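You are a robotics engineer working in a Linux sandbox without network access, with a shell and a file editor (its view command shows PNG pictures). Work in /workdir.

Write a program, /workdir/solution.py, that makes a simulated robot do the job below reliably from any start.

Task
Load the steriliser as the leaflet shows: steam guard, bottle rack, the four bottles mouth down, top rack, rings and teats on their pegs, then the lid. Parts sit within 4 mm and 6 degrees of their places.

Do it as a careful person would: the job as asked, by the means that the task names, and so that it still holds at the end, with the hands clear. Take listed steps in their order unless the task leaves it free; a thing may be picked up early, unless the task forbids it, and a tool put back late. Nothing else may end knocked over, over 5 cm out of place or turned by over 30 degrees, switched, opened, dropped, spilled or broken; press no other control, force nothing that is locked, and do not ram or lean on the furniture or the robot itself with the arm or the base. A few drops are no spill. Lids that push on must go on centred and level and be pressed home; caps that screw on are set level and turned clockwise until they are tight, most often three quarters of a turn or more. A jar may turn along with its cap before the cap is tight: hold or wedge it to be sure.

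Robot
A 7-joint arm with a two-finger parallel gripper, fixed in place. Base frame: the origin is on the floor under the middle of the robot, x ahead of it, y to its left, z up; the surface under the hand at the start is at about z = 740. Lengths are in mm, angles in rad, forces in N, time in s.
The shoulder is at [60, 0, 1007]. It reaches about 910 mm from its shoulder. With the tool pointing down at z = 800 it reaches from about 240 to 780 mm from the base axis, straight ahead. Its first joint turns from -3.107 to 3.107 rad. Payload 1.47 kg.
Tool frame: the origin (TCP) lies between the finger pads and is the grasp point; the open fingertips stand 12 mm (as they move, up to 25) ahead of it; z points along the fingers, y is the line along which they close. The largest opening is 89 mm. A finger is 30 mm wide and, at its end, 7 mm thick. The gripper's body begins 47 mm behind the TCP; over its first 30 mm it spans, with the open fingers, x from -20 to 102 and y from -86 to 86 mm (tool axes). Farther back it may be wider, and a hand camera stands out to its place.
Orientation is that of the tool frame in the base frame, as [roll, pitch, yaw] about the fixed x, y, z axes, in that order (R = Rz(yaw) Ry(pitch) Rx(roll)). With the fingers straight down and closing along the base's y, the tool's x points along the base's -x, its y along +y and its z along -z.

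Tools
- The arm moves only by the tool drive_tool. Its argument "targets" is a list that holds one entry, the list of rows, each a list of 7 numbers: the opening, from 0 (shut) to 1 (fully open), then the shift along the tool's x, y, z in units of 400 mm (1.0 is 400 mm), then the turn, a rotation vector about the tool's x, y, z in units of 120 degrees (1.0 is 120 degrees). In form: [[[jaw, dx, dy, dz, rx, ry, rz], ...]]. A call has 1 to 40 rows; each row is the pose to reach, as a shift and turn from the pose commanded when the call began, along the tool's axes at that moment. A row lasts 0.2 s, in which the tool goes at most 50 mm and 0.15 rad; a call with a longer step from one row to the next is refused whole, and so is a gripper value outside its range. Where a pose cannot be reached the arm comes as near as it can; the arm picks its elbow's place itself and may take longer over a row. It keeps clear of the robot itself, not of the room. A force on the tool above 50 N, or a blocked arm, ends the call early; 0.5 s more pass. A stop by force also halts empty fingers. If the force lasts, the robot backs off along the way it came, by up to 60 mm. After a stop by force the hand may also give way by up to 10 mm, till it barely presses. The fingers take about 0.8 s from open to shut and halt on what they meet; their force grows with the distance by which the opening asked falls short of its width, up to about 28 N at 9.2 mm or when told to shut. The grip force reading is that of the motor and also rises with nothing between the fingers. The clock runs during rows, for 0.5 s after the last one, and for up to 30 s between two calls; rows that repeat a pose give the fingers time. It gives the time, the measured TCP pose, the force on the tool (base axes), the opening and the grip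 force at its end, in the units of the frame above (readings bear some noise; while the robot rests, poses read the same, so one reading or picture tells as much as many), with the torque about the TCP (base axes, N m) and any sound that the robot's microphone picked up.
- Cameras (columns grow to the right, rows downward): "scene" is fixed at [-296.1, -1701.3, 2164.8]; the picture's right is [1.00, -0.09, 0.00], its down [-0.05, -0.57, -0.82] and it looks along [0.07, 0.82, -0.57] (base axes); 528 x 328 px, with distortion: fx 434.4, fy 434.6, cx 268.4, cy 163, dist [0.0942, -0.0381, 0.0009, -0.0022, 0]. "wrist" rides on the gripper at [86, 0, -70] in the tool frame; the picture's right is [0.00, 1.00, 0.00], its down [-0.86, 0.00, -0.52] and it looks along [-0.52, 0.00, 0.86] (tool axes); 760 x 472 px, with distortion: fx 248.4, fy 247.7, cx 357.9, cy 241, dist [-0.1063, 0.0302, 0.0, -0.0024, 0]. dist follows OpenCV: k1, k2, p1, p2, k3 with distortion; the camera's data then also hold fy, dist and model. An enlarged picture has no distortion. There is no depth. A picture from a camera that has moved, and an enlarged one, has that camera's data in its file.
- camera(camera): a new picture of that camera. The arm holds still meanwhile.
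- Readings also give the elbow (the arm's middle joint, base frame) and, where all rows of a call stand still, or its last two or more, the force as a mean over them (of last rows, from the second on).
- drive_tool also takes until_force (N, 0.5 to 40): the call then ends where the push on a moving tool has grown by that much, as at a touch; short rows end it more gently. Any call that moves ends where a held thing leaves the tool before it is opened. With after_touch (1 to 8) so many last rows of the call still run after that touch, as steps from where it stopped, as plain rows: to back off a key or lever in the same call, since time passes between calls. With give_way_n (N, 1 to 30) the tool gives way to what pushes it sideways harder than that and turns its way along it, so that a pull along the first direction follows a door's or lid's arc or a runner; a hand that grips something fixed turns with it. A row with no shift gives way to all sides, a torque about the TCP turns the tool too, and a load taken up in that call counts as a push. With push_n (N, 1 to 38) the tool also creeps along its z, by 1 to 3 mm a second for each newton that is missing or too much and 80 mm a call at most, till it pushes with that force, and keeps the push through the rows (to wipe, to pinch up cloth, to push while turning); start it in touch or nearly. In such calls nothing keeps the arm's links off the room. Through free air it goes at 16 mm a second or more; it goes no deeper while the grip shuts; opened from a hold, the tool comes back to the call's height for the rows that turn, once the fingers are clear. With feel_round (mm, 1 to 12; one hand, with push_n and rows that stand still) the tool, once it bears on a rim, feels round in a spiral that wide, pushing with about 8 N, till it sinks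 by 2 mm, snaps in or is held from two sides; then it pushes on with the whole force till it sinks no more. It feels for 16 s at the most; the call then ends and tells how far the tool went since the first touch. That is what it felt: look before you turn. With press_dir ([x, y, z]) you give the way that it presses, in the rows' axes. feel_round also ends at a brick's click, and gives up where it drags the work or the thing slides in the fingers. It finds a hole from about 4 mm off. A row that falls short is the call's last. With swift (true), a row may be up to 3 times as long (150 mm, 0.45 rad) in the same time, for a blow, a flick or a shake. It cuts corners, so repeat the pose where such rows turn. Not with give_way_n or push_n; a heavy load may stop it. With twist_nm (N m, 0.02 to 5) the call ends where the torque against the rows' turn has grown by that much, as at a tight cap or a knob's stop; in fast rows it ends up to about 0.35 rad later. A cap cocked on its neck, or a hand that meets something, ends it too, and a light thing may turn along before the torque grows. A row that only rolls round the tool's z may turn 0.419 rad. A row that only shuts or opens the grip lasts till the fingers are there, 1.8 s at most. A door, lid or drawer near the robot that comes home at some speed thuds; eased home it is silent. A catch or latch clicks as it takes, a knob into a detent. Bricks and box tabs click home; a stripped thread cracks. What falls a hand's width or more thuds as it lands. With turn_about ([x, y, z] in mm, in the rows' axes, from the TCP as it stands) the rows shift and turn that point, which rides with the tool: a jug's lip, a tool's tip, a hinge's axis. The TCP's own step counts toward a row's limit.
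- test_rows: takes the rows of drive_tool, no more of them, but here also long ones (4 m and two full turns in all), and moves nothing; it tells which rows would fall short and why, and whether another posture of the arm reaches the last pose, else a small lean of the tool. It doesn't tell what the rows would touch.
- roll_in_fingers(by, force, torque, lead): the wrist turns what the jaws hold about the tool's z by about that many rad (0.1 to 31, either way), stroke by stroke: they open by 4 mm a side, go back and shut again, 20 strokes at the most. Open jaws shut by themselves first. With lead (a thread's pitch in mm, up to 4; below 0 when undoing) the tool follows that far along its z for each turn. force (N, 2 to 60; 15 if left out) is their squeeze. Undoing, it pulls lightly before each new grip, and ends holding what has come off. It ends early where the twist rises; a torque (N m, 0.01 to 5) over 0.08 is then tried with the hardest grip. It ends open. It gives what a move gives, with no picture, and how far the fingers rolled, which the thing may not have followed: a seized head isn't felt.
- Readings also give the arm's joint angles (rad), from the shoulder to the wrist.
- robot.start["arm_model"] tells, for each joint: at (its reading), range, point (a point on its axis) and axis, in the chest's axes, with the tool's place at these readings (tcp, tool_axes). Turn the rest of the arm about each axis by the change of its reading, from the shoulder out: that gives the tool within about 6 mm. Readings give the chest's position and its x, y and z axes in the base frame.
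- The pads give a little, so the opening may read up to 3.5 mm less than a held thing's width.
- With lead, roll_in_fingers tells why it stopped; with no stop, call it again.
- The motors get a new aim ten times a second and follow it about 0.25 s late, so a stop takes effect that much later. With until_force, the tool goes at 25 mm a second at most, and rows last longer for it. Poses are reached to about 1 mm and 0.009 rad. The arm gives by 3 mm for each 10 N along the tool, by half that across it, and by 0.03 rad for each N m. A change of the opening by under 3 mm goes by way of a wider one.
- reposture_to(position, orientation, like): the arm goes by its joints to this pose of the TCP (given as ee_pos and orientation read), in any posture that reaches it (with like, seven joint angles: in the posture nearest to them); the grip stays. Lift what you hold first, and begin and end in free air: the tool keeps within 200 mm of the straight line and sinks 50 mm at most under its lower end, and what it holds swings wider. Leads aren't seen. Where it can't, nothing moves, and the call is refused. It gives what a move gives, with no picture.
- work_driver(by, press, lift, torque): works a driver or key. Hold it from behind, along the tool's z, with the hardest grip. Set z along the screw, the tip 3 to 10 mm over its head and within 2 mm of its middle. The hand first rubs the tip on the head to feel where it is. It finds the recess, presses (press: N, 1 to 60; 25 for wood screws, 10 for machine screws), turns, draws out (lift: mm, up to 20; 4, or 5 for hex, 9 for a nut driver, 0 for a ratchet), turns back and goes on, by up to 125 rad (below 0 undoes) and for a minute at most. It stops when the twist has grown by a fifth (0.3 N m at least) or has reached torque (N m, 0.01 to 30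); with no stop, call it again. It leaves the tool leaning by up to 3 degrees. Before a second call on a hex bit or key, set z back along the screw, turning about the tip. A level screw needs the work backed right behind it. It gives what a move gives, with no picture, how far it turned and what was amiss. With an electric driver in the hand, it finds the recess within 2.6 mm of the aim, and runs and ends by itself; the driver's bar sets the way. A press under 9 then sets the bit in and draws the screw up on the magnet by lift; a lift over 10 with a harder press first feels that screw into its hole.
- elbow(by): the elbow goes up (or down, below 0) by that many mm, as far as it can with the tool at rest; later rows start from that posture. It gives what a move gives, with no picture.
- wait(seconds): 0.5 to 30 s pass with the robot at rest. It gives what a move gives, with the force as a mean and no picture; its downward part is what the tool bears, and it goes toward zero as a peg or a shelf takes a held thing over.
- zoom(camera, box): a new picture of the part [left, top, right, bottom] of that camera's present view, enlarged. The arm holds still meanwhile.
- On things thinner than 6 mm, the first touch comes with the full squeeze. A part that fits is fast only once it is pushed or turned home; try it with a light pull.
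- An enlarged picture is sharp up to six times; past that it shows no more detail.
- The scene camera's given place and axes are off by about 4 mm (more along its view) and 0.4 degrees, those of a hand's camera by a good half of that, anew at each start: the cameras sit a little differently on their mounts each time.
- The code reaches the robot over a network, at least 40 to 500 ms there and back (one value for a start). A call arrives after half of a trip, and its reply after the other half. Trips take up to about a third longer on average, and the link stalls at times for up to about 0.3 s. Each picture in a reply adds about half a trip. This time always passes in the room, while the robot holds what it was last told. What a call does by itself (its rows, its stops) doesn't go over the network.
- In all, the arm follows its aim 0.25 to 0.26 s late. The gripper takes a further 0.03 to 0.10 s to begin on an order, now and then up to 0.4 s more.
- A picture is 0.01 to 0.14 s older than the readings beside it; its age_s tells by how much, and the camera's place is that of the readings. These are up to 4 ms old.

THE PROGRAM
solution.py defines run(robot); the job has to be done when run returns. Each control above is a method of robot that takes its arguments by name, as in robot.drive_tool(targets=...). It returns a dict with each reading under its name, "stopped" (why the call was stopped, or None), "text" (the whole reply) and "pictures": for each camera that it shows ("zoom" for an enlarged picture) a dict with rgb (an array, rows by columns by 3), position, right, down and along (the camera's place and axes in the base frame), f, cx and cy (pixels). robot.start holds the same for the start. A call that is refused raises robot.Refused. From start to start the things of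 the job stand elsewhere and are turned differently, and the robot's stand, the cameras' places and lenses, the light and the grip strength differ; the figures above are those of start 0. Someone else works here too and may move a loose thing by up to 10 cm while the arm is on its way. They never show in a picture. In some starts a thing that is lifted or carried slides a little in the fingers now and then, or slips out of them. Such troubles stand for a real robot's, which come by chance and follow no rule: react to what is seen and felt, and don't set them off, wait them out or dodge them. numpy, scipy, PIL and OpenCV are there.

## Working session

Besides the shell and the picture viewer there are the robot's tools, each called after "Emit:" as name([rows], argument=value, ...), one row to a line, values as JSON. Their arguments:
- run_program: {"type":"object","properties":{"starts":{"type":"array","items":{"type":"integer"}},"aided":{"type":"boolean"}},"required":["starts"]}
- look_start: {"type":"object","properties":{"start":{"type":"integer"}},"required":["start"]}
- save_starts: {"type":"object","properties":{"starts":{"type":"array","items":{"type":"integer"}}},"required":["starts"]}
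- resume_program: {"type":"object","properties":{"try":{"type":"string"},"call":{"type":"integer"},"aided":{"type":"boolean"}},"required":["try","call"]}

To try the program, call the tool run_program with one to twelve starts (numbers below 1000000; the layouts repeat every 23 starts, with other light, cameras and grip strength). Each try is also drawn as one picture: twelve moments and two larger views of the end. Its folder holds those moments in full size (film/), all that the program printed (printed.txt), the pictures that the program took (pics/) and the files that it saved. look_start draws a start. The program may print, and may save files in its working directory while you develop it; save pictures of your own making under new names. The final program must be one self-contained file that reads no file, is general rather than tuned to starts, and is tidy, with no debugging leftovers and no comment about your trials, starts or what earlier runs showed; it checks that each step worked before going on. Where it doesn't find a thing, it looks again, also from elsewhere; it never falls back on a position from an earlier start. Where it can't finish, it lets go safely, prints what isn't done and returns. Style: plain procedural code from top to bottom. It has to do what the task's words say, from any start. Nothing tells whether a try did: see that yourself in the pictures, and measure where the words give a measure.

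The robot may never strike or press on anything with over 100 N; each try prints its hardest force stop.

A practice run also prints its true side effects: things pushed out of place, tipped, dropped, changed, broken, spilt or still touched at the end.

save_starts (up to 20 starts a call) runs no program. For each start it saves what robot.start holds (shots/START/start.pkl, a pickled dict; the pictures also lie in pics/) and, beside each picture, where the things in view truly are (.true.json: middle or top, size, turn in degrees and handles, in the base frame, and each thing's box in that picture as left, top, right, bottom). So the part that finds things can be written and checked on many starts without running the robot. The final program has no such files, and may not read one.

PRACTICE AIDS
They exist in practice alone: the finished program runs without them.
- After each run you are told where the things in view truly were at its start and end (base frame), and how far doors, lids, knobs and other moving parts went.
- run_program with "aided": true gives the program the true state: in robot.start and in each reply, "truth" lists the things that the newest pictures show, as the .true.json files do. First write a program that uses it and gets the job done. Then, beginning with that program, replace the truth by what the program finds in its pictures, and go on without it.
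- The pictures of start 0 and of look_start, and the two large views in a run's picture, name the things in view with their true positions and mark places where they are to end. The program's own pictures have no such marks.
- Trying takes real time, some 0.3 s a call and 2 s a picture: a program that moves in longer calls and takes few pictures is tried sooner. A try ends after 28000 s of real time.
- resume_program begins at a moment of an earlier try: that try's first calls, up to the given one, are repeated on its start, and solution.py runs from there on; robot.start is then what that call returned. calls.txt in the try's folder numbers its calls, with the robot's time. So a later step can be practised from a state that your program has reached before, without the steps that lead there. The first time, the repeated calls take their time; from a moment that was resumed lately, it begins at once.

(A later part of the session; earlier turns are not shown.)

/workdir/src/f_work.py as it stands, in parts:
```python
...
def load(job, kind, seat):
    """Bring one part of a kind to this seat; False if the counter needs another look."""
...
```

Emit:
run_program(starts=[132,133,134,135,136,137,138,139,140,141,142,143])

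```text
start 132: the program ran to its end; ended at 890 s after 640 calls; force stops 0; side effects: none; picture: runs/033_start132/film.png
truly, at the start (base frame, mm): steriliser base middle [465.0, 269.0, 769.0], turned -83.0 degrees; steam guard middle [564.0, 493.0, 753.0], turned -93.0 degrees; bottle rack middle [368.0, 487.0, 817.0], turned -90.0 degrees; top rack middle [368.0, 663.0, 761.0], turned -90.0 degrees; steriliser lid middle [553.0, 650.0, 848.0], turned -90.0 degrees; washed bottle middle [298.0, -4.0, 796.0], turned 102.0 degrees; washed ring middle [626.0, 6.0, 750.0], turned 76.0 degrees; washed teat middle [632.0, 116.0, 758.0], turned 134.0 degrees; washed bottle middle [622.0, 188.0, 796.0], turned 168.0 degrees; washed ring middle [660.0, -258.0, 750.0], turned -67.0 degrees; washed teat middle [322.0, 249.0, 758.0], turned -7.0 degrees; washed bottle middle [269.0, 92.0, 796.0], turned 42.0 degrees; washed ring middle [410.0, -134.0, 754.0], turned -4.0 degrees; washed teat middle [670.0, -125.0, 758.0], turned -58.0 degrees; washed bottle middle [415.0, -299.0, 796.0], turned 112.0 degrees; washed ring middle [436.0, 11.0, 754.0], turned 172.0 degrees
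truly, at the end (base frame, mm): steriliser base middle [465.0, 269.0, 769.0], turned -83.0 degrees; bottle rack middle [464.0, 270.0, 863.0], turned -173.0 degrees; top rack middle [464.0, 271.0, 929.0], turned -173.0 degrees; steriliser lid middle [466.0, 270.0, 894.0], turned -83.0 degrees; washed bottle middle [418.0, 306.0, 851.0], turned 103.0 degrees; washed ring middle [423.0, 218.0, 926.0], turned 114.0 degrees; washed teat middle [409.0, 264.0, 934.0], turned -153.0 degrees; washed ring middle [505.0, 323.0, 926.0], turned -71.0 degrees; washed teat middle [518.0, 277.0, 934.0], turned 41.0 degrees; washed ring middle [517.0, 230.0, 926.0], turned 129.0 degrees; washed teat middle [458.0, 326.0, 934.0], turned -21.0 degrees; washed ring middle [412.0, 311.0, 926.0], turned -138.0 degrees; washed teat middle [473.0, 217.0, 934.0], turned 27.0 degrees

start 133: the program ran to its end; ended at 800 s after 640 calls; force stops 0; side effects: none; picture: runs/033_start133/film.png
truly, at the start (base frame, mm): steriliser base middle [571.0, 68.0, 769.0], turned -102.0 degrees; steam guard middle [632.0, 260.0, 753.0], turned -122.0 degrees; bottle rack middle [417.0, 288.0, 817.0], turned -90.0 degrees; top rack middle [419.0, 464.0, 761.0], turned -90.0 degrees; steriliser lid middle [604.0, 450.0, 848.0], turned -90.0 degrees; washed bottle middle [408.0, -109.0, 800.0], turned 12.0 degrees; washed ring middle [316.0, -77.0, 750.0], turned 55.0 degrees; washed teat middle [354.0, -193.0, 758.0], turned -152.0 degrees; washed bottle middle [694.0, -288.0, 796.0], turned 164.0 degrees; washed ring middle [365.0, 133.0, 750.0], turned -170.0 degrees; washed teat middle [353.0, -273.0, 758.0], turned 83.0 degrees; washed bottle middle [688.0,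 -92.0, 796.0], turned -160.0 degrees; washed ring middle [329.0, -405.0, 750.0], turned -16.0 degrees; washed teat middle [495.0, -252.0, 762.0], turned -76.0 degrees; washed bottle middle [552.0, -499.0, 796.0], turned -4.0 degrees; washed ring middle [542.0, -188.0, 754.0], turned -159.0 degrees
truly, at the end (base frame, mm): steriliser base middle [571.0, 68.0, 769.0], turned -102.0 degrees; bottle rack middle [571.0, 69.0, 863.0], turned -102.0 degrees; top rack middle [571.0, 69.0, 929.0], turned 168.0 degrees; steriliser lid middle [571.0, 69.0, 894.0], turned -102.0 degrees; washed bottle middle [539.0, 117.0, 851.0], turned 5.0 degrees; washed ring middle [535.0, 124.0, 926.0], turned 110.0 degrees; washed teat middle [562.0, 16.0, 934.0], turned -122.0 degrees; washed ring middle [515.0, 31.0, 926.0], turned 118.0 degrees; washed teat middle [626.0, 59.0, 934.0], turned -167.0 degrees; washed bottle middle [603.0, 18.0, 851.0], turned 146.0 degrees; washed ring middle [607.0, 14.0, 926.0], turned 129.0 degrees; washed teat middle [583.0, 124.0, 934.0], turned -39.0 degrees; washed bottle middle [521.0, 38.0, 851.0], turned 81.0 degrees; washed ring middle [628.0, 105.0, 926.0], turned 148.0 degrees; washed teat middle [518.0, 80.0, 934.0], turned 116.0 degrees

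start 134: the program ran to its end; ended at 903 s after 654 calls; force stops 0; side effects: none; picture: runs/033_start134/film.png
truly, at the start (base frame, mm): steriliser base middle [332.0, 360.0, 769.0], turned 65.0 degrees; steam guard middle [302.0, 631.0, 753.0], turned 33.0 degrees; bottle rack middle [128.0, 463.0, 817.0], turned -45.0 degrees; top rack middle [4.0, 588.0, 761.0], turned -45.0 degrees; steriliser lid middle [144.0, 709.0, 848.0], turned -45.0 degrees; washed bottle middle [214.0, 233.0, 796.0], turned 170.0 degrees; washed ring middle [433.0, 498.0, 750.0], turned -106.0 degrees; washed teat middle [444.0, 257.0, 762.0], turned -22.0 degrees; washed bottle middle [410.0, 70.0, 796.0], turned -108.0 degrees; washed ring middle [455.0, 8.0, 750.0], turned 34.0 degrees; washed teat middle [629.0, 311.0, 758.0], turned -15.0 degrees; washed bottle middle [560.0, 388.0, 796.0], turned 109.0 degrees; washed ring middle [681.0, -7.0, 750.0], turned -75.0 degrees; washed teat middle [761.0, 65.0, 758.0], turned 165.0 degrees; washed bottle middle [512.0, 86.0, 800.0], turned 120.0 degrees; washed ring middle [455.0, 150.0, 754.0], turned -8.0 degrees
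truly, at the end (base frame, mm): steriliser base middle [332.0, 360.0, 769.0], turned 65.0 degrees; bottle rack middle [332.0, 360.0, 863.0], turned -26.0 degrees; top rack middle [332.0, 360.0, 929.0], turned -116.0 degrees; steriliser lid middle [332.0, 360.0, 894.0], turned -25.0 degrees; washed bottle middle [352.0, 303.0, 851.0], turned -126.0 degrees; washed ring middle [269.0, 338.0, 926.0], turned -114.0 degrees; washed teat middle [356.0, 409.0, 934.0], turned 48.0 degrees; washed bottle middle [276.0, 340.0, 851.0], turned -62.0 degrees; washed ring middle [396.0, 381.0, 926.0], turned 74.0 degrees; washed teat middle [283.0, 384.0, 934.0], turned 18.0 degrees; washed bottle middle [388.0, 379.0, 851.0], turned 96.0 degrees; washed ring middle [354.0, 297.0, 926.0], turned 37.0 degrees; washed teat middle [382.0, 336.0, 934.0], turned -146.0 degrees; washed ring middle [310.0, 422.0, 926.0], turned -3.0 degrees; washed teat middle [308.0, 309.0, 934.0], turned -103.0 degrees

start 135: the program ran to its end; ended at 783 s after 634 calls; force stops 0; side effects: none; picture: runs/033_start135/film.png
truly, at the start (base frame, mm): steriliser base middle [530.0, 215.0, 769.0], turned -89.0 degrees; steam guard middle [676.0, 174.0, 749.0], turned 3.0 degrees; bottle rack middle [408.0, 434.0, 817.0], turned -93.0 degrees; top rack middle [418.0, 609.0, 761.0], turned -93.0 degrees; steriliser lid middle [602.0, 586.0, 848.0], turned -93.0 degrees; washed bottle middle [421.0, -93.0, 800.0], turned 7.0 degrees; washed ring middle [659.0, -39.0, 750.0], turned -95.0 degrees; washed teat middle [394.0, 294.0, 758.0], turned -68.0 degrees; washed bottle middle [415.0, 19.0, 800.0], turned 148.0 degrees; washed ring middle [337.0, 198.0, 750.0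], turned 153.0 degrees; washed teat middle [712.0, 77.0, 758.0], turned -49.0 degrees; washed bottle middle [591.0, -154.0, 800.0], turned -89.0 degrees; washed ring middle [560.0, -320.0, 750.0], turned 34.0 degrees; washed teat middle [320.0, -187.0, 758.0], turned 117.0 degrees; washed bottle middle [342.0, -67.0, 796.0], turned 103.0 degrees; washed ring middle [739.0, -137.0, 750.0], turned 19.0 degrees
truly, at the end (base frame, mm): steriliser base middle [530.0, 215.0, 769.0], turned -89.0 degrees; bottle rack middle [531.0, 215.0, 863.0], turned -179.0 degrees; top rack middle [531.0, 215.0, 929.0], turned -179.0 degrees; steriliser lid middle [531.0, 216.0, 894.0], turned -179.0 degrees; washed bottle middle [490.0, 172.0, 851.0], turned 69.0 degrees; washed ring middle [484.0, 167.0, 926.0], turned -142.0 degrees; washed teat middle [532.0, 160.0, 934.0], turned 161.0 degrees; washed ring middle [576.0, 263.0, 926.0], turned 123.0 degrees; washed teat middle [529.0, 270.0, 934.0], turned -12.0 degrees; washed ring middle [579.0, 168.0, 926.0], turned 107.0 degrees; washed teat middle [585.0, 217.0, 934.0], turned -127.0 degrees; washed bottle middle [574.0, 173.0, 851.0], turned 122.0 degrees; washed ring middle [483.0, 262.0, 926.0], turned 68.0 degrees; washed teat middle [475.0, 215.0, 934.0], turned 23.0 degrees

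start 136: the program ran to its end; ended at 841 s after 627 calls; force stops 0; side effects: none; picture: runs/033_start136/film.png
truly, at the start (base frame, mm): steriliser base middle [487.0, 158.0, 769.0], turned 89.0 degrees; steam guard middle [531.0, 348.0, 753.0], turned 73.0 degrees; bottle rack middle [359.0, 398.0, 817.0], turned -94.0 degrees; top rack middle [371.0, 573.0, 761.0], turned -94.0 degrees; steriliser lid middle [554.0, 548.0, 848.0], turned -94.0 degrees; washed bottle middle [322.0, 100.0, 796.0], turned -99.0 degrees; washed ring middle [651.0, 43.0, 750.0], turned 41.0 degrees; washed teat middle [473.0, -353.0, 758.0], turned -61.0 degrees; washed bottle middle [279.0, -82.0, 796.0], turned 10.0 degrees; washed ring middle [629.0, -318.0, 750.0], turned 34.0 degrees; washed teat middle [355.0, 232.0, 758.0], turned 180.0 degrees; washed bottle middle [617.0, -100.0, 796.0], turned 49.0 degrees; washed ring middle [521.0, -200.0, 754.0], turned -41.0 degrees; washed teat middle [287.0, -352.0, 758.0], turned 46.0 degrees; washed bottle middle [651.0, -181.0, 796.0], turned 169.0 degrees; washed ring middle [409.0, -42.0, 754.0], turned 112.0 degrees
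truly, at the end (base frame, mm): steriliser base middle [487.0, 158.0, 769.0], turned 89.0 degrees; bottle rack middle [487.0, 159.0, 863.0], turned 179.0 degrees; top rack middle [487.0, 160.0, 929.0], turned 180.0 degrees; steriliser lid middle [487.0, 159.0, 894.0], turned -91.0 degrees; washed bottle middle [529.0, 117.0, 851.0], turned 146.0 degrees; washed ring middle [440.0, 113.0, 926.0], turned 11.0 degrees; washed teat middle [488.0, 214.0, 934.0], turned -6.0 degrees; washed bottle middle [445.0, 119.0, 851.0], turned 76.0 degrees; washed ring middle [440.0, 207.0, 926.0], turned 112.0 degrees; washed teat middle [488.0, 106.0, 934.0], turned 48.0 degrees; washed ring middle [535.0, 113.0, 926.0], turned 85.0 degrees; washed teat middle [542.0, 161.0, 934.0], turned 173.0 degrees; washed ring middle [535.0, 208.0, 926.0], turned 82.0 degrees; washed teat middle [432.0, 161.0, 934.0], turned 55.0 degrees

start 137: the program ran to its end; ended at 993 s after 657 calls; force stops 0; side effects: none; picture: runs/033_start137/film.png
truly, at the start (base frame, mm): steriliser base middle [450.0, 352.0, 769.0], turned -41.0 degrees; steam guard middle [405.0, 523.0, 753.0], turned 114.0 degrees; bottle rack middle [234.0, 428.0, 817.0], turned -45.0 degrees; top rack middle [110.0, 552.0, 761.0], turned -45.0 degrees; steriliser lid middle [250.0, 674.0, 848.0], turned -45.0 degrees; washed bottle middle [715.0, 324.0, 796.0], turned -71.0 degrees; washed ring middle [445.0, 105.0, 750.0], turned 79.0 degrees; washed teat middle [646.0, 70.0, 762.0], turned -100.0 degrees; washed bottle middle [555.0, 228.0, 800.0], turned 72.0 degrees; washed ring middle [701.0, 1.0, 754.0], turned 142.0 degrees; washed teat middle [771.0, 71.0, 762.0], turned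 -145.0 degrees; washed bottle middle [701.0, 166.0, 800.0], turned 111.0 degrees; washed ring middle [564.0, 470.0, 750.0], turned 152.0 degrees; washed teat middle [828.0, 11.0, 758.0], turned -115.0 degrees; washed bottle middle [876.0, 178.0, 796.0], turned -79.0 degrees; washed ring middle [503.0, 44.0, 750.0], turned 123.0 degrees
truly, at the end (base frame, mm): steriliser base middle [450.0, 352.0, 769.0], turned -41.0 degrees; bottle rack middle [450.0, 351.0, 863.0], turned -41.0 degrees; top rack middle [449.0, 351.0, 929.0], turned 141.0 degrees; steriliser lid middle [450.0, 351.0, 894.0], turned -41.0 degrees; washed bottle middle [509.0, 354.0, 851.0], turned -88.0 degrees; washed ring middle [516.0, 358.0, 926.0], turned 124.0 degrees; washed teat middle [492.0, 316.0, 934.0], turned -67.0 degrees; washed ring middle [384.0, 344.0, 926.0], turned -173.0 degrees; washed teat middle [415.0, 307.0, 934.0], turned 116.0 degrees; washed ring middle [456.0, 284.0, 926.0], turned 125.0 degrees; washed teat middle [408.0, 386.0, 934.0], turned -64.0 degrees; washed bottle middle [454.0, 291.0, 851.0], turned 1.0 degrees; washed ring middle [443.0, 416.0, 926.0], turned 89.0 degrees; washed teat middle [483.0, 394.0, 934.0], turned 46.0 degrees

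start 138: the program ran to its end; ended at 902 s after 639 calls; force stops 0; side effects: none; picture: runs/033_start138/film.png
truly, at the start (base frame, mm): steriliser base middle [518.0, 214.0, 769.0], turned -86.0 degrees; steam guard middle [618.0, 390.0, 753.0], turned -120.0 degrees; bottle rack middle [406.0, 453.0, 817.0], turned -95.0 degrees; top rack middle [422.0, 628.0, 761.0], turned -95.0 degrees; steriliser lid middle [605.0, 598.0, 848.0], turned -95.0 degrees; washed bottle middle [689.0, 119.0, 796.0], turned 105.0 degrees; washed ring middle [693.0, -35.0, 750.0], turned -51.0 degrees; washed teat middle [318.0, -83.0, 758.0], turned -100.0 degrees; washed bottle middle [510.0, -135.0, 800.0], turned 153.0 degrees; washed ring middle [347.0, 141.0, 750.0], turned 79.0 degrees; washed teat middle [327.0, -142.0, 758.0], turned -65.0 degrees; washed bottle middle [472.0, -330.0, 796.0], turned 151.0 degrees; washed ring middle [687.0, -298.0, 750.0], turned 135.0 degrees; washed bottle middle [340.0, -1.0, 796.0], turned -113.0 degrees; washed ring middle [724.0, -202.0, 750.0], turned 128.0 degrees; washed teat middle [418.0, 29.0, 762.0], turned -43.0 degrees
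truly, at the end (base frame, mm): steriliser base middle [518.0, 214.0, 769.0], turned -86.0 degrees; bottle rack middle [519.0, 214.0, 863.0], turned -176.0 degrees; top rack middle [518.0, 214.0, 929.0], turned -175.0 degrees; steriliser lid middle [518.0, 215.0, 894.0], turned -85.0 degrees; washed bottle middle [564.0, 175.0, 851.0], turned 114.0 degrees; washed ring middle [568.0, 171.0, 926.0], turned 11.0 degrees; washed teat middle [523.0, 159.0, 934.0], turned -107.0 degrees; washed ring middle [467.0, 256.0, 926.0], turned 48.0 degrees; washed teat middle [573.0, 219.0, 934.0], turned 41.0 degrees; washed bottle middle [480.0, 169.0, 851.0], turned -121.0 degrees; washed ring middle [562.0, 264.0, 926.0], turned 121.0 degrees; washed teat middle [462.0, 209.0, 934.0], turned -116.0 degrees; washed ring middle [475.0, 163.0, 926.0], turned 108.0 degrees; washed teat middle [514.0, 269.0, 934.0], turned -25.0 degrees

start 139: the program ran to its end; ended at 1052 s after 640 calls; force stops 0; side effects: none; picture: runs/033_start139/film.png
truly, at the start (base frame, mm): steriliser base middle [660.0, 161.0, 769.0], turned 100.0 degrees; steam guard middle [608.0, 364.0, 753.0], turned 86.0 degrees; bottle rack middle [468.0, 387.0, 817.0], turned -90.0 degrees; top rack middle [468.0, 563.0, 761.0], turned -90.0 degrees; steriliser lid middle [653.0, 550.0, 848.0], turned -90.0 degrees; washed bottle middle [410.0, 101.0, 796.0], turned -25.0 degrees; washed ring middle [393.0, 189.0, 750.0], turned -35.0 degrees; washed teat middle [575.0, -121.0, 762.0], turned -22.0 degrees; washed bottle middle [385.0, -5.0, 796.0], turned -16.0 degrees; washed ring middle [482.0, -89.0, 754.0], turned -130.0 degrees; washed teat middle [726.0, -193.0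, 758.0], turned -24.0 degrees; washed bottle middle [382.0, -274.0, 796.0], turned -63.0 degrees; washed ring middle [751.0, -64.0, 750.0], turned -67.0 degrees; washed bottle middle [601.0, -350.0, 796.0], turned 112.0 degrees; washed ring middle [484.0, -367.0, 750.0], turned -145.0 degrees; washed teat middle [571.0, -41.0, 762.0], turned 3.0 degrees
truly, at the end (base frame, mm): steriliser base middle [660.0, 161.0, 769.0], turned 100.0 degrees; bottle rack middle [659.0, 162.0, 863.0], turned -80.0 degrees; top rack middle [659.0, 163.0, 929.0], turned -81.0 degrees; steriliser lid middle [661.0, 162.0, 894.0], turned -80.0 degrees; washed ring middle [621.0, 109.0, 926.0], turned -104.0 degrees; washed teat middle [713.0, 172.0, 934.0], turned 69.0 degrees; washed bottle middle [612.0, 197.0, 851.0], turned -12.0 degrees; washed ring middle [713.0, 123.0, 926.0], turned -67.0 degrees; washed teat middle [668.0, 110.0, 934.0], turned 2.0 degrees; washed bottle middle [626.0, 115.0, 851.0], turned 36.0 degrees; washed ring middle [698.0, 217.0, 926.0], turned -99.0 degrees; washed teat middle [650.0, 218.0, 934.0], turned 125.0 degrees; washed bottle middle [708.0, 127.0, 851.0], turned 103.0 degrees; washed ring middle [606.0, 201.0, 926.0], turned -129.0 degrees; washed teat middle [604.0, 154.0, 934.0], turned 105.0 degrees

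start 140: the program ran to its end; ended at 840 s after 658 calls; force stops 0; side effects: none; picture: runs/033_start140/film.png
truly, at the start (base frame, mm): steriliser base middle [544.0, 112.0, 769.0], turned -88.0 degrees; steam guard middle [657.0, 313.0, 753.0], turned -11.0 degrees; bottle rack middle [419.0, 333.0, 817.0], turned -89.0 degrees; top rack middle [417.0, 509.0, 761.0], turned -89.0 degrees; steriliser lid middle [603.0, 498.0, 848.0], turned -89.0 degrees; washed bottle middle [401.0, -61.0, 800.0], turned 170.0 degrees; washed ring middle [389.0, 154.0, 750.0], turned -129.0 degrees; washed bottle middle [495.0, -274.0, 800.0], turned -136.0 degrees; washed ring middle [497.0, -171.0, 754.0], turned 37.0 degrees; washed teat middle [315.0, -236.0, 758.0], turned -86.0 degrees; washed bottle middle [580.0, -209.0, 800.0], turned -90.0 degrees; washed ring middle [711.0, -234.0, 750.0], turned -87.0 degrees; washed bottle middle [677.0, -22.0, 796.0], turned 5.0 degrees; washed ring middle [575.0, -401.0, 750.0], turned -104.0 degrees; rack tray middle [515.0, 422.0, 746.0], turned -89.0 degrees
truly, at the end (base frame, mm): steriliser base middle [544.0, 112.0, 769.0], turned -88.0 degrees; bottle rack middle [544.0, 111.0, 863.0], turned -88.0 degrees; top rack middle [544.0, 111.0, 929.0], turned -178.0 degrees; steriliser lid middle [544.0, 110.0, 894.0], turned -88.0 degrees; washed ring middle [593.0, 65.0, 926.0], turned -86.0 degrees; washed teat middle [489.0, 109.0, 934.0], turned 3.0 degrees; washed bottle middle [500.0, 151.0, 851.0], turned -110.0 degrees; washed ring middle [589.0, 158.0, 926.0], turned 20.0 degrees; washed teat middle [546.0, 55.0, 934.0], turned -36.0 degrees; washed bottle middle [503.0, 66.0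, 851.0], turned -27.0 degrees; washed ring middle [494.0, 156.0, 926.0], turned -26.0 degrees; washed teat middle [599.0, 113.0, 934.0], turned -96.0 degrees; washed bottle middle [588.0, 69.0, 851.0], turned 7.0 degrees; washed ring middle [498.0, 62.0, 926.0], turned -24.0 degrees; washed teat middle [541.0, 165.0, 934.0], turned 177.0 degrees

start 141: the program ran to its end; ended at 812 s after 654 calls; force stops 0; side effects: none; picture: runs/033_start141/film.png
truly, at the start (base frame, mm): steriliser base middle [309.0, 330.0, 769.0], turned 33.0 degrees; steam guard middle [297.0, 563.0, 753.0], turned 171.0 degrees; bottle rack middle [128.0, 463.0, 817.0], turned -45.0 degrees; top rack middle [4.0, 588.0, 761.0], turned -45.0 degrees; steriliser lid middle [144.0, 709.0, 848.0], turned -45.0 degrees; washed bottle middle [544.0, 194.0, 800.0], turned -82.0 degrees; washed ring middle [509.0, 413.0, 750.0], turned 131.0 degrees; washed teat middle [429.0, 481.0, 758.0], turned -140.0 degrees; washed bottle middle [355.0, 93.0, 796.0], turned 72.0 degrees; washed ring middle [610.0, 69.0, 754.0], turned -67.0 degrees; washed bottle middle [678.0, 328.0, 796.0], turned -50.0 degrees; washed ring middle [676.0, -68.0, 750.0], turned -111.0 degrees; washed bottle middle [789.0, 191.0, 796.0], turned 44.0 degrees; washed ring middle [431.0, 40.0, 750.0], turned 124.0 degrees; washed teat middle [587.0, 423.0, 758.0], turned -57.0 degrees; steriliser leaflet middle [655.0, 558.0, 873.0], turned -47.0 degrees
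truly, at the end (base frame, mm): steriliser base middle [309.0, 330.0, 769.0], turned 33.0 degrees; bottle rack middle [310.0, 332.0, 863.0], turned -57.0 degrees; top rack middle [310.0, 332.0, 929.0], turned -147.0 degrees; steriliser lid middle [310.0, 331.0, 894.0], turned -57.0 degrees; washed ring middle [325.0, 398.0, 926.0], turned 68.0 degrees; washed teat middle [355.0, 361.0, 934.0], turned -77.0 degrees; washed bottle middle [297.0, 274.0, 851.0], turned 128.0 degrees; washed ring middle [296.0, 268.0, 926.0], turned 20.0 degrees; washed teat middle [340.0, 287.0, 934.0], turned -92.0 degrees; washed bottle middle [369.0, 319.0, 851.0], turned -95.0 degrees; washed ring middle [245.0, 347.0, 926.0], turned -35.0 degrees; washed teat middle [280.0, 379.0, 934.0], turned -56.0 degrees; washed ring middle [375.0, 319.0, 926.0], turned 133.0 degrees; washed teat middle [263.0, 302.0, 934.0], turned 16.0 degrees

start 142: the program ran to its end; ended at 1080 s after 706 calls; force stops 0; side effects: none; picture: runs/033_start142/film.png
truly, at the start (base frame, mm): steriliser base middle [451.0, 381.0, 769.0], turned -41.0 degrees; steam guard middle [276.0, 614.0, 753.0], turned -136.0 degrees; bottle rack middle [188.0, 479.0, 817.0], turned -45.0 degrees; top rack middle [62.0, 603.0, 761.0], turned -45.0 degrees; steriliser lid middle [201.0, 725.0, 848.0], turned -45.0 degrees; washed bottle middle [817.0, 306.0, 796.0], turned 88.0 degrees; washed ring middle [571.0, 209.0, 754.0], turned -41.0 degrees; washed teat middle [618.0, 262.0, 762.0], turned 89.0 degrees; washed bottle middle [648.0, 340.0, 796.0], turned -9.0 degrees; washed ring middle [540.0, 18.0, 750.0], turned -81.0 degrees; washed teat middle [358.0, 290.0, 758.0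], turned 4.0 degrees; washed bottle middle [556.0, 478.0, 796.0], turned -50.0 degrees; washed ring middle [369.0, 204.0, 750.0], turned -46.0 degrees; washed teat middle [528.0, 104.0, 762.0], turned -171.0 degrees; washed bottle middle [773.0, 6.0, 796.0], turned 45.0 degrees; washed ring middle [871.0, 125.0, 750.0], turned 33.0 degrees
truly, at the end (base frame, mm): steriliser base middle [451.0, 381.0, 769.0], turned -41.0 degrees; bottle rack middle [450.0, 379.0, 863.0], turned -41.0 degrees; top rack middle [451.0, 379.0, 929.0], turned -41.0 degrees; steriliser lid middle [452.0, 380.0, 894.0], turned -41.0 degrees; washed bottle middle [455.0, 321.0, 851.0], turned 149.0 degrees; washed ring middle [384.0, 373.0, 926.0], turned -52.0 degrees; washed teat middle [486.0, 422.0, 934.0], turned 167.0 degrees; washed ring middle [446.0, 444.0, 926.0], turned -110.0 degrees; washed teat middle [415.0, 337.0, 934.0], turned -62.0 degrees; washed bottle middle [510.0, 384.0, 851.0], turned -48.0 degrees; washed ring middle [454.0, 313.0, 926.0], turned -17.0 degrees; washed teat middle [410.0, 414.0, 934.0], turned -145.0 degrees; washed bottle middle [391.0, 376.0, 851.0], turned 86.0 degrees; washed ring middle [517.0, 385.0, 926.0], turned 34.0 degrees; washed teat middle [493.0, 344.0, 934.0], turned 21.0 degrees

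start 143: the program ran to its end; ended at 1008 s after 666 calls; force stops 0; side effects: none; picture: runs/033_start143/film.png
truly, at the start (base frame, mm): steriliser base middle [614.0, 236.0, 769.0], turned 176.0 degrees; steam guard middle [639.0, 460.0, 753.0], turned 8.0 degrees; bottle rack middle [418.0, 437.0, 817.0], turned -90.0 degrees; top rack middle [418.0, 613.0, 761.0], turned -90.0 degrees; steriliser lid middle [603.0, 600.0, 848.0], turned -90.0 degrees; washed bottle middle [688.0, 88.0, 796.0], turned -83.0 degrees; washed ring middle [476.0, -81.0, 754.0], turned 64.0 degrees; washed teat middle [596.0, -65.0, 762.0], turned -6.0 degrees; washed bottle middle [407.0, -203.0, 800.0], turned -12.0 degrees; washed ring middle [331.0, -40.0, 750.0], turned 0.0 degrees; washed teat middle [528.0, -192.0, 762.0], turned 115.0 degrees; washed bottle middle [327.0, 39.0, 796.0], turned -164.0 degrees; washed ring middle [682.0, -64.0, 750.0], turned 4.0 degrees; washed teat middle [434.0, -1.0, 762.0], turned 106.0 degrees; washed bottle middle [673.0, -268.0, 796.0], turned -94.0 degrees; washed ring middle [728.0, -159.0, 750.0], turned 13.0 degrees
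truly, at the end (base frame, mm): steriliser base middle [614.0, 236.0, 769.0], turned 176.0 degrees; bottle rack middle [613.0, 237.0, 863.0], turned 176.0 degrees; top rack middle [613.0, 237.0, 929.0], turned 176.0 degrees; steriliser lid middle [615.0, 237.0, 894.0], turned -94.0 degrees; washed bottle middle [567.0, 198.0, 851.0], turned -3.0 degrees; washed ring middle [570.0, 286.0, 926.0], turned 114.0 degrees; washed teat middle [609.0, 182.0, 934.0], turned 75.0 degrees; washed bottle middle [652.0, 191.0, 851.0], turned 8.0 degrees; washed ring middle [562.0, 193.0, 926.0], turned -34.0 degrees; washed teat middle [616.0, 292.0, 934.0], turned 141.0 degrees; washed bottle middle [574.0, 283.0, 851.0], turned 174.0 degrees; washed ring middle [655.0, 186.0, 926.0], turned 43.0 degrees; washed teat middle [668.0, 233.0, 934.0], turned 179.0 degrees; washed ring middle [663.0, 279.0, 926.0], turned -15.0 degrees; washed teat middle [557.0, 240.0, 934.0], turned -147.0 degrees
```

```bash
cd /workdir; ls runs/033_start132 | head; wc -c runs/033_*/printed.txt | tail -13; cat dev/at.py; cat dev/events.py | head -30; ls runs/033_start132/film
```

```text
calls.txt
film
film.png
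pics
printed.txt
solution.py
0 runs/033_start132/printed.txt
0 runs/033_start133/printed.txt
0 runs/033_start134/printed.txt
0 runs/033_start135/printed.txt
0 runs/033_start136/printed.txt
0 runs/033_start137/printed.txt
0 runs/033_start138/printed.txt
0 runs/033_start139/printed.txt
0 runs/033_start140/printed.txt
0 runs/033_start141/printed.txt
0 runs/033_start142/printed.txt
0 runs/033_start143/printed.txt
0 total
# at.py RUN:call,call ... -> view/a.png with the zoom pictures of those calls
import sys,glob,os,cv2,numpy as np
ims=[]
for a in sys.argv[1:]:
    r,cs=a.split(':'); d='runs/'+r
    Z=[int(l.split()[0]) for l in open(d+'/calls.txt') if l.split()[-1]=='zoom']
    F=sorted(glob.glob(d+'/pics/*_zoom.png'),key=lambda f:int(os.path.basename(f).split('_')[0]))
    for c in cs.split(','):
        im=cv2.imread(F[Z.index(int(c))]); im=cv2.resize(np.clip(im*1.2,0,255).astype(np.uint8),(480,298)); cv2.putText(im,r[-3:]+':'+c,(6,24),0,0.8,(0,255,255),2); ims.append(im)
while len(ims)%4: ims.append(ims[0]*0)
cv2.imwrite('view/a.png',np.vstack([np.hstack(ims[i:i+4]) for i in range(0,len(ims),4)]))
from rv import *
def events(d):
    M=loadrun(d); last=[]; out=[]
    for i,m in enumerate(M):
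        for t in m['truth'] or []:
            k=NAMES.get(t['name'],t['name']); c=np.array(t['centre'],float)
            if m['held']==k and np.linalg.norm(c-carry(m['tool']@m['grip'],(0,0,HEIGHT[k]/2)))<30:
                e=c-carry(m['tool']@m['grip'],(0,0,HEIGHT[k]/2))-[0,0,{'lid':-1.3,'ring':-1,'rack':1}.get(k,0)]
                if np.linalg.norm(e)>2.5 or t['tilt']>3: out.append('p%d in hand %s %s tilt %s'%(i,k,carry(turn(z=-yaw_of(m['tool'])),e).round(1),t['tilt']))
                near=[u for u in last if u['k']==k and u['i']>=i-3 and np.linalg.norm(u['c']-c)<45]
                last=[u for u in last if not any(u is v for v in near)]
                continue
            cs=[u for u in last if u['k']==k and u['i']<i]
            same=[u for u in cs if np.linalg.norm(u['c']-c)<2.5]
            if same: same[0].update(c=c,i=i); continue
            if i>14 and m['tag']!='look_at' or i>14 and not (M[i-1]['held']==k):
                u=min(cs,key=lambda u:np.linalg.norm(u['c']-c),default=None)
                out.append('p%d new %s %s tilt %s nearest %s'%(i,k,c,t.get('tilt'),u and (u['c'],'p%d'%u['i'])))
                if u and np.linalg.norm(u['c']-c)<15: u.update(c=c,i=i); continue
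            last.append(dict(k=k,c=c,i=i))
    return out
if __name__=='__main__':
    for d in sys.argv[1:]:
        print(d); print('\n'.join('  '+e for e in events(d)[:14]))
00_0s.png
01_34s.png
02_80s.png
03_115s.png
04_164s.png
05_207s.png
06_289s.png
07_362s.png
08_502s.png
09_624s.png
10_816s.png
11_890s.png
```

```bash
cd /workdir; cat > dev/proof.py <<'EOF'
# proof.py BATCH -> view/a.png: for each try, the hand camera's check of the guard and of the 4th bottle
import sys,glob,os,json,cv2,numpy as np
ims=[]
for d in sorted(glob.glob('runs/'+sys.argv[1]+'_*')):
    F=sorted(glob.glob(d+'/pics/*_zoom.png'),key=lambda f:int(os.path.basename(f).split('_')[0]))
    S=[]
    for f in F:
        im=cv2.imread(f).astype(float); c=im[150:320,280:480]
        S.append(im)
    print(d,len(F))
EOF
ls runs/033_start132/pics | head -8; cat runs/033_start132/pics/$(ls runs/033_start132/pics | grep zoom.*json | head -1); echo; for d in runs/033_*; do echo -n "$(ls $d/pics/*_zoom.png | wc -l) "; done
```

```text
000_scene.json
000_scene.png
000_wrist.json
000_wrist.png
006_zoom.json
006_zoom.png
009_zoom.json
009_zoom.png
{"position": [314.7, -256.8, 1256.8], "right": [-0.7106, -0.7036, -0.0033], "down": [-0.7032, 0.7103, -0.0312], "along": [0.0243, -0.0199, -0.9995], "f": 228.1, "cx": 362.2, "cy": 241.7, "age_s": 0.122}
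125 125 138 125 125 125 135 125 125 125 125 125 
```

View /workdir/runs/033_start142/film.png

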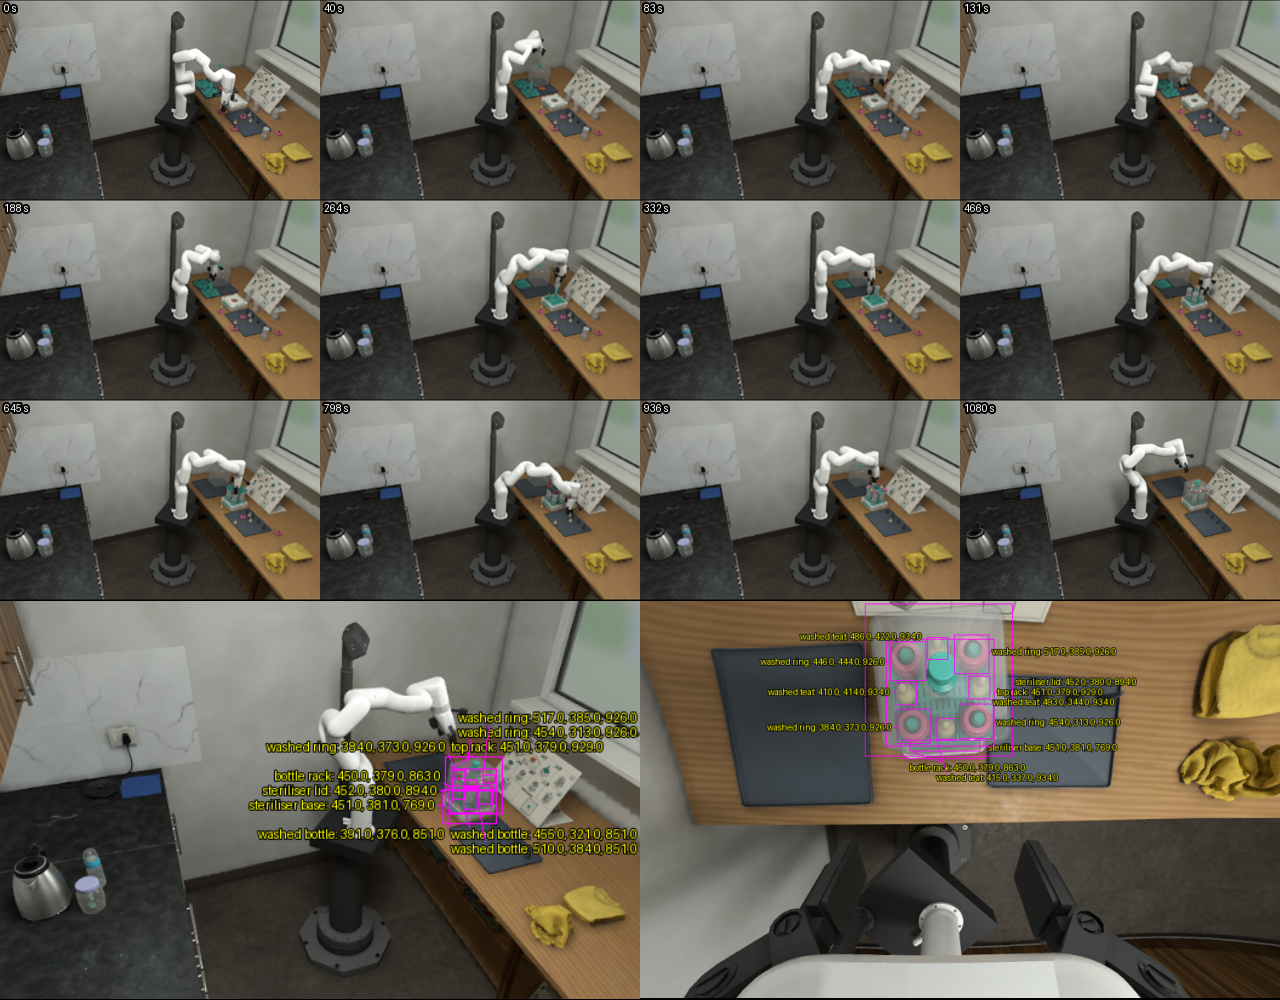

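```bash
cd /workdir; cat > dev/proof.py <<'EOF'
# proof.py BATCH [start:guard,bottles ...] -> view/a.png: the check of the guard and the view of the four bottles
import sys,glob,os,cv2,numpy as np
over={a.split(':')[0]:list(map(int,a.split(':')[1].split(','))) for a in sys.argv[2:]}
ims=[]
for d in sorted(glob.glob('runs/'+sys.argv[1]+'_*')):
    F=sorted(glob.glob(d+'/pics/*_zoom.png'),key=lambda f:int(os.path.basename(f).split('_')[0])); s=d.split('start')[1]
    for i in over.get(s,(20,60)):
        im=cv2.resize(np.clip(cv2.imread(F[i])*1.2,0,255).astype(np.uint8),(300,186),interpolation=cv2.INTER_AREA); cv2.putText(im,'%s:%d'%(s,i),(4,18),0,0.6,(0,255,255),2); ims.append(im)
while len(ims)%6: ims.append(ims[0]*0)
cv2.imwrite('view/a.png',np.vstack([np.hstack(ims[i:i+6]) for i in range(0,len(ims),6)]))
EOF
python dev/proof.py 033; cat > dev/when.py <<'EOF'
# when.py RUN.. : indices of wide (survey) pictures after the first survey
import sys,glob,os,json
for r in sys.argv[1:]:
  for d in sorted(glob.glob('runs/'+r+'*')):
    F=sorted(glob.glob(d+'/pics/*_zoom.json'),key=lambda f:int(os.path.basename(f).split('_')[0])); J=[json.load(open(f)) for f in F]
    Z=[l.split()[0] for l in open(d+'/calls.txt') if l.split()[-1]=='zoom']
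    W=[i for i,j in enumerate(J) if abs(j['f']-J[0]['f'])<0.2 and j['position'][2]>1200 and i>8]
    print(d[5:],len(F),[(i,Z[i]) for i in W if i-1 not in W])
EOF
python dev/when.py 033
```

```text
033_start132 125 []
033_start133 125 []
033_start134 138 [(60, '292')]
033_start135 125 []
033_start136 125 []
033_start137 125 []
033_start138 135 [(22, '91')]
033_start139 125 []
033_start140 125 []
033_start141 125 []
033_start142 125 []
033_start143 125 []
```

View /workdir/view/a.png

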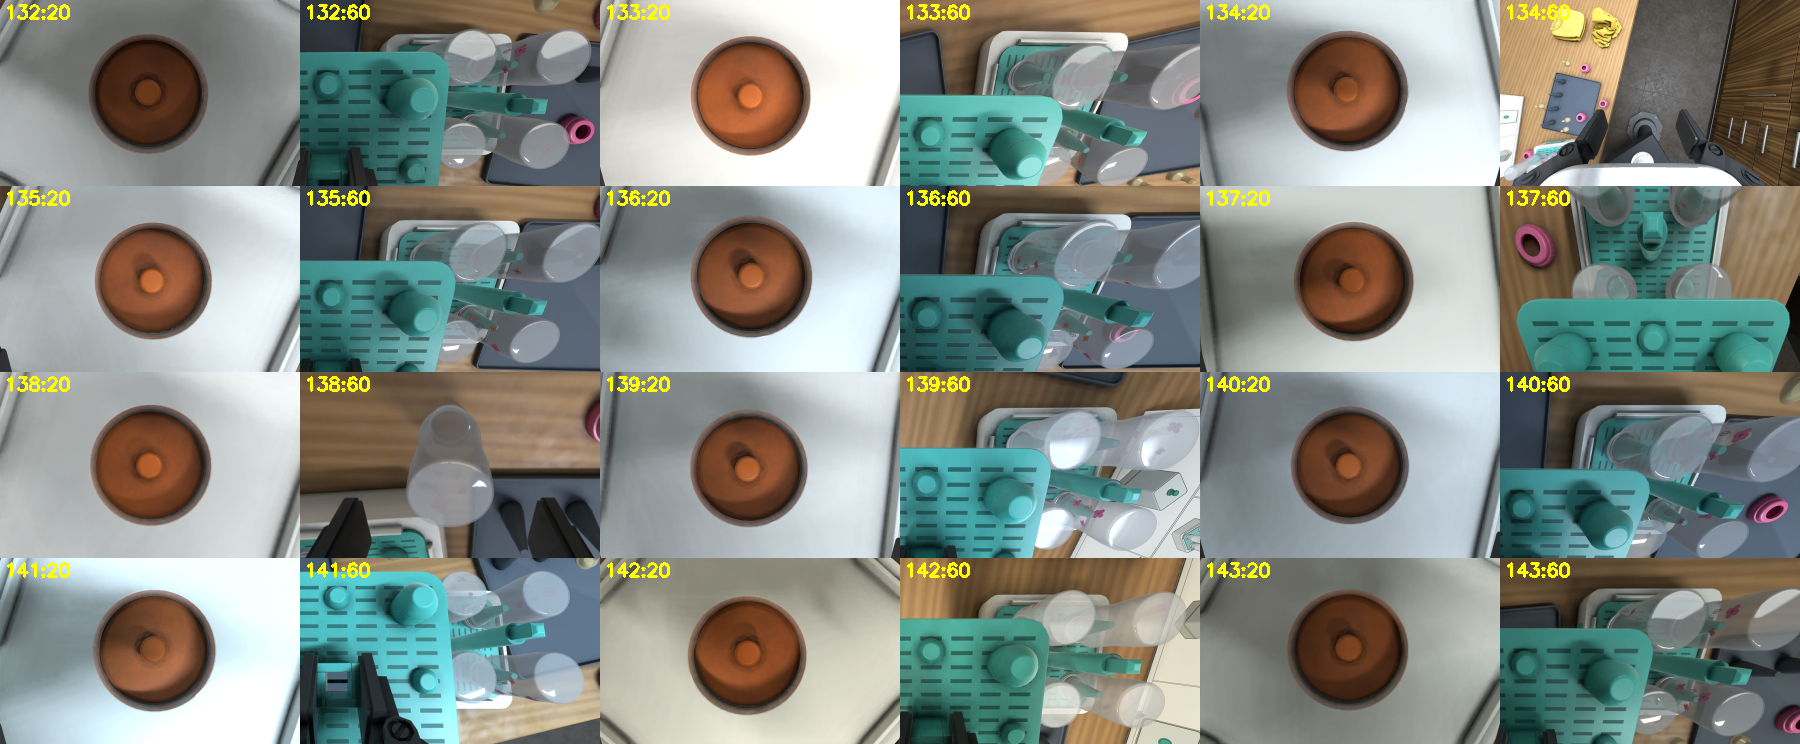

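```bash
cd /workdir; cat > dev/idx.py <<'EOF'
# idx.py RUN:i,j ... -> view/a.png with those zoom pictures
import sys,glob,os,cv2,numpy as np
ims=[]
for a in sys.argv[1:]:
    r,cs=a.split(':'); F=sorted(glob.glob('runs/'+r+'/pics/*_zoom.png'),key=lambda f:int(os.path.basename(f).split('_')[0]))
    for c in cs.split(','):
        im=cv2.resize(np.clip(cv2.imread(F[int(c)])*1.2,0,255).astype(np.uint8),(400,248),interpolation=cv2.INTER_AREA); cv2.putText(im,r[-3:]+':'+c,(6,22),0,0.7,(0,255,255),2); ims.append(im)
while len(ims)%4: ims.append(ims[0]*0)
cv2.imwrite('view/a.png',np.vstack([np.hstack(ims[i:i+4]) for i in range(0,len(ims),4)]))
EOF
python dev/idx.py 033_start134:56,57,58,59,63,69,72,73 033_start138:21,3,25,70; sed -n 276,292p runs/033_start134/calls.txt | tr '\n' ';'
```

```text
276 384.1 s drive_tool;277 385.0 s drive_tool;278 387.7 s drive_tool;279 388.9 s wait;280 389.1 s zoom;281 390.2 s drive_tool;282 391.1 s drive_tool;283 392.5 s drive_tool;284 393.7 s wait;285 395.1 s drive_tool;286 396.2 s wait;287 396.4 s zoom;288 398.3 s drive_tool;289 400.4 s drive_tool;290 407.1 s drive_tool;291 408.3 s wait;292 408.5 s zoom;
```

View /workdir/view/a.png

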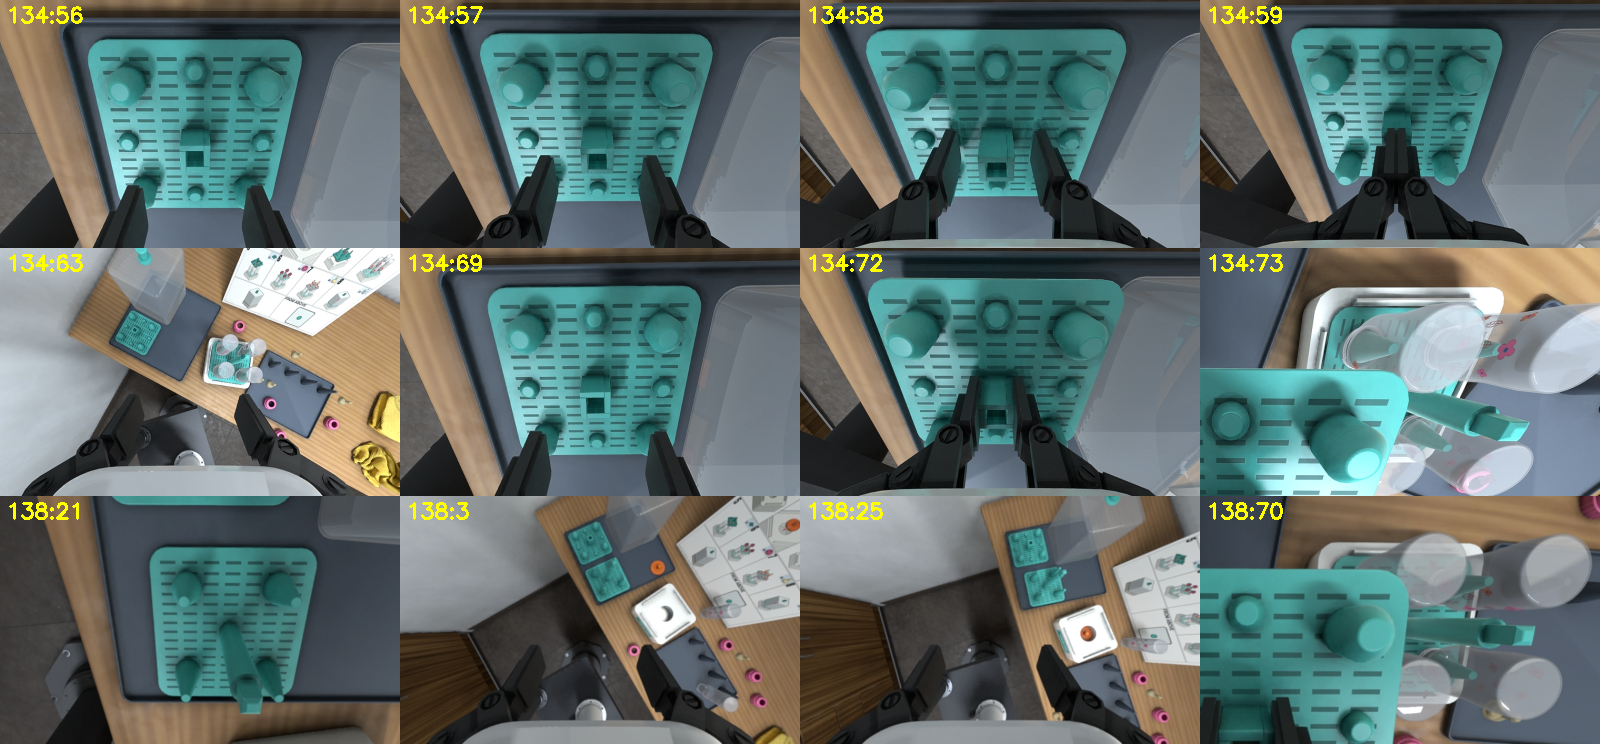

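```bash
cd /workdir; cat > dev/endacc.py <<'EOF'
# lines: start | base x y yaw | rack | top | lid | bottles | rings | teats
import sys,numpy as np
def R(a): a=np.radians(a); return np.array([[np.cos(a),-np.sin(a)],[np.sin(a),np.cos(a)]])
w=lambda a:(a+45)%90-45
def err(P,fr,s): return max(min(np.linalg.norm(p-fr[:2]-R(fr[2]+q)@s) for q in (0,90,180,270)) for p in P.reshape(-1,2))
for l in sys.stdin:
    if not l.strip(): continue
    s,b,r,t,L,B,G,T=[np.array(x.split(),float) for x in l.split('|')]; n=np.linalg.norm
    print('%d rack %.1f/%d° top %.1f/%d° lid %.1f/%d° bottles %.1f rings %.1f teats %.1f   (from base: %.1f %.1f %.1f)'%(s[0],n(r[:2]-b[:2]),abs(w(r[2]-b[2])),n(t[:2]-r[:2]),abs(w(t[2]-r[2])),n(L[:2]-b[:2]),abs(w(L[2]-b[2])),err(B,r,[42,42]),err(G,t,[47,47]),err(T,t,[55,0]),err(B,b,[42,42]),err(G,b,[47,47]),err(T,b,[55,0])))
EOF
python dev/endacc.py <<'EOF'
132|465 269 -83|464 270 -173|464 271 -173|466 270 -83|418 306|423 218 505 323 517 230 412 311|409 264 518 277 458 326 473 217
133|571 68 -102|571 69 -102|571 69 168|571 69 -102|539 117 603 18 521 38|535 124 515 31 607 14 628 105|562 16 626 59 583 124 518 80
134|332 360 65|332 360 -26|332 360 -116|332 360 -25|352 303 276 340 388 379|269 338 396 381 354 297 310 422|356 409 283 384 382 336 308 309
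135|530 215 -89|531 215 -179|531 215 -179|531 216 -179|490 172 574 173|484 167 576 263 579 168 483 262|532 160 529 270 585 217 475 215
136|487 158 89|487 159 179|487 160 180|487 159 -91|529 117 445 119|440 113 440 207 535 113 535 208|488 214 488 106 542 161 432 161
137|450 352 -41|450 351 -41|449 351 141|450 351 -41|509 354 454 291|516 358 384 344 456 284 443 416|492 316 415 307 408 386 483 394
138|518 214 -86|519 214 -176|518 214 -175|518 215 -85|564 175 480 169|568 171 467 256 562 264 475 163|523 159 573 219 462 209 514 269
139|660 161 100|659 162 -80|659 163 -81|661 162 -80|612 197 626 115 708 127|621 109 713 123 698 217 606 201|713 172 668 110 650 218 604 154
140|544 112 -88|544 111 -88|544 111 -178|544 110 -88|500 151 503 66 588 69|593 65 589 158 494 156 498 62|489 109 546 55 599 113 541 165
141|309 330 33|310 332 -57|310 332 -147|310 331 -57|297 274 369 319|325 398 296 268 245 347 375 319|355 361 340 287 280 379 263 302
142|451 381 -41|450 379 -41|451 379 -41|452 380 -41|455 321 510 384 391 376|384 373 446 444 454 313 517 385|486 422 415 337 410 414 493 344
143|614 236 176|613 237 176|613 237 176|615 237 -94|567 198 652 191 574 283|570 286 562 193 655 186 663 279|609 182 616 292 668 233 557 240
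EOF
```

```text
132 rack 1.4/0° top 1.0/0° lid 1.4/0° bottles 1.0 rings 1.0 teats 2.4   (from base: 0.5 2.0 2.9)
133 rack 1.0/0° top 0.0/0° lid 1.0/0° bottles 1.8 rings 1.8 teats 2.6   (from base: 2.4 1.8 3.0)
134 rack 0.0/1° top 0.0/0° lid 0.0/0° bottles 1.1 rings 1.3 teats 1.6   (from base: 1.3 2.3 1.4)
135 rack 1.0/0° top 0.0/0° lid 1.4/0° bottles 0.8 rings 1.2 teats 1.4   (from base: 1.5 1.4 1.0)
136 rack 1.0/0° top 1.0/1° lid 1.0/0° bottles 1.5 rings 1.4 teats 1.4   (from base: 2.4 3.8 4.0)
137 rack 1.0/0° top 1.0/2° lid 1.0/0° bottles 1.2 rings 1.5 teats 1.8   (from base: 2.2 3.4 3.7)
138 rack 1.0/0° top 1.0/1° lid 1.0/1° bottles 0.2 rings 1.6 teats 1.2   (from base: 1.2 1.8 1.6)
139 rack 1.4/0° top 1.0/1° lid 1.4/0° bottles 2.0 rings 1.3 teats 1.4   (from base: 2.7 2.6 3.5)
140 rack 1.0/0° top 0.0/0° lid 2.0/0° bottles 1.6 rings 1.6 teats 1.4   (from base: 2.6 2.6 2.2)
141 rack 2.2/0° top 0.0/0° lid 1.4/0° bottles 1.1 rings 1.5 teats 1.5   (from base: 2.3 3.7 3.3)
142 rack 2.2/0° top 1.0/0° lid 1.4/0° bottles 1.5 rings 1.7 teats 1.8   (from base: 1.2 3.4 3.1)
143 rack 1.4/0° top 0.0/0° lid 1.4/0° bottles 1.2 rings 1.8 teats 1.4   (from base: 2.4 2.6 2.2)
```

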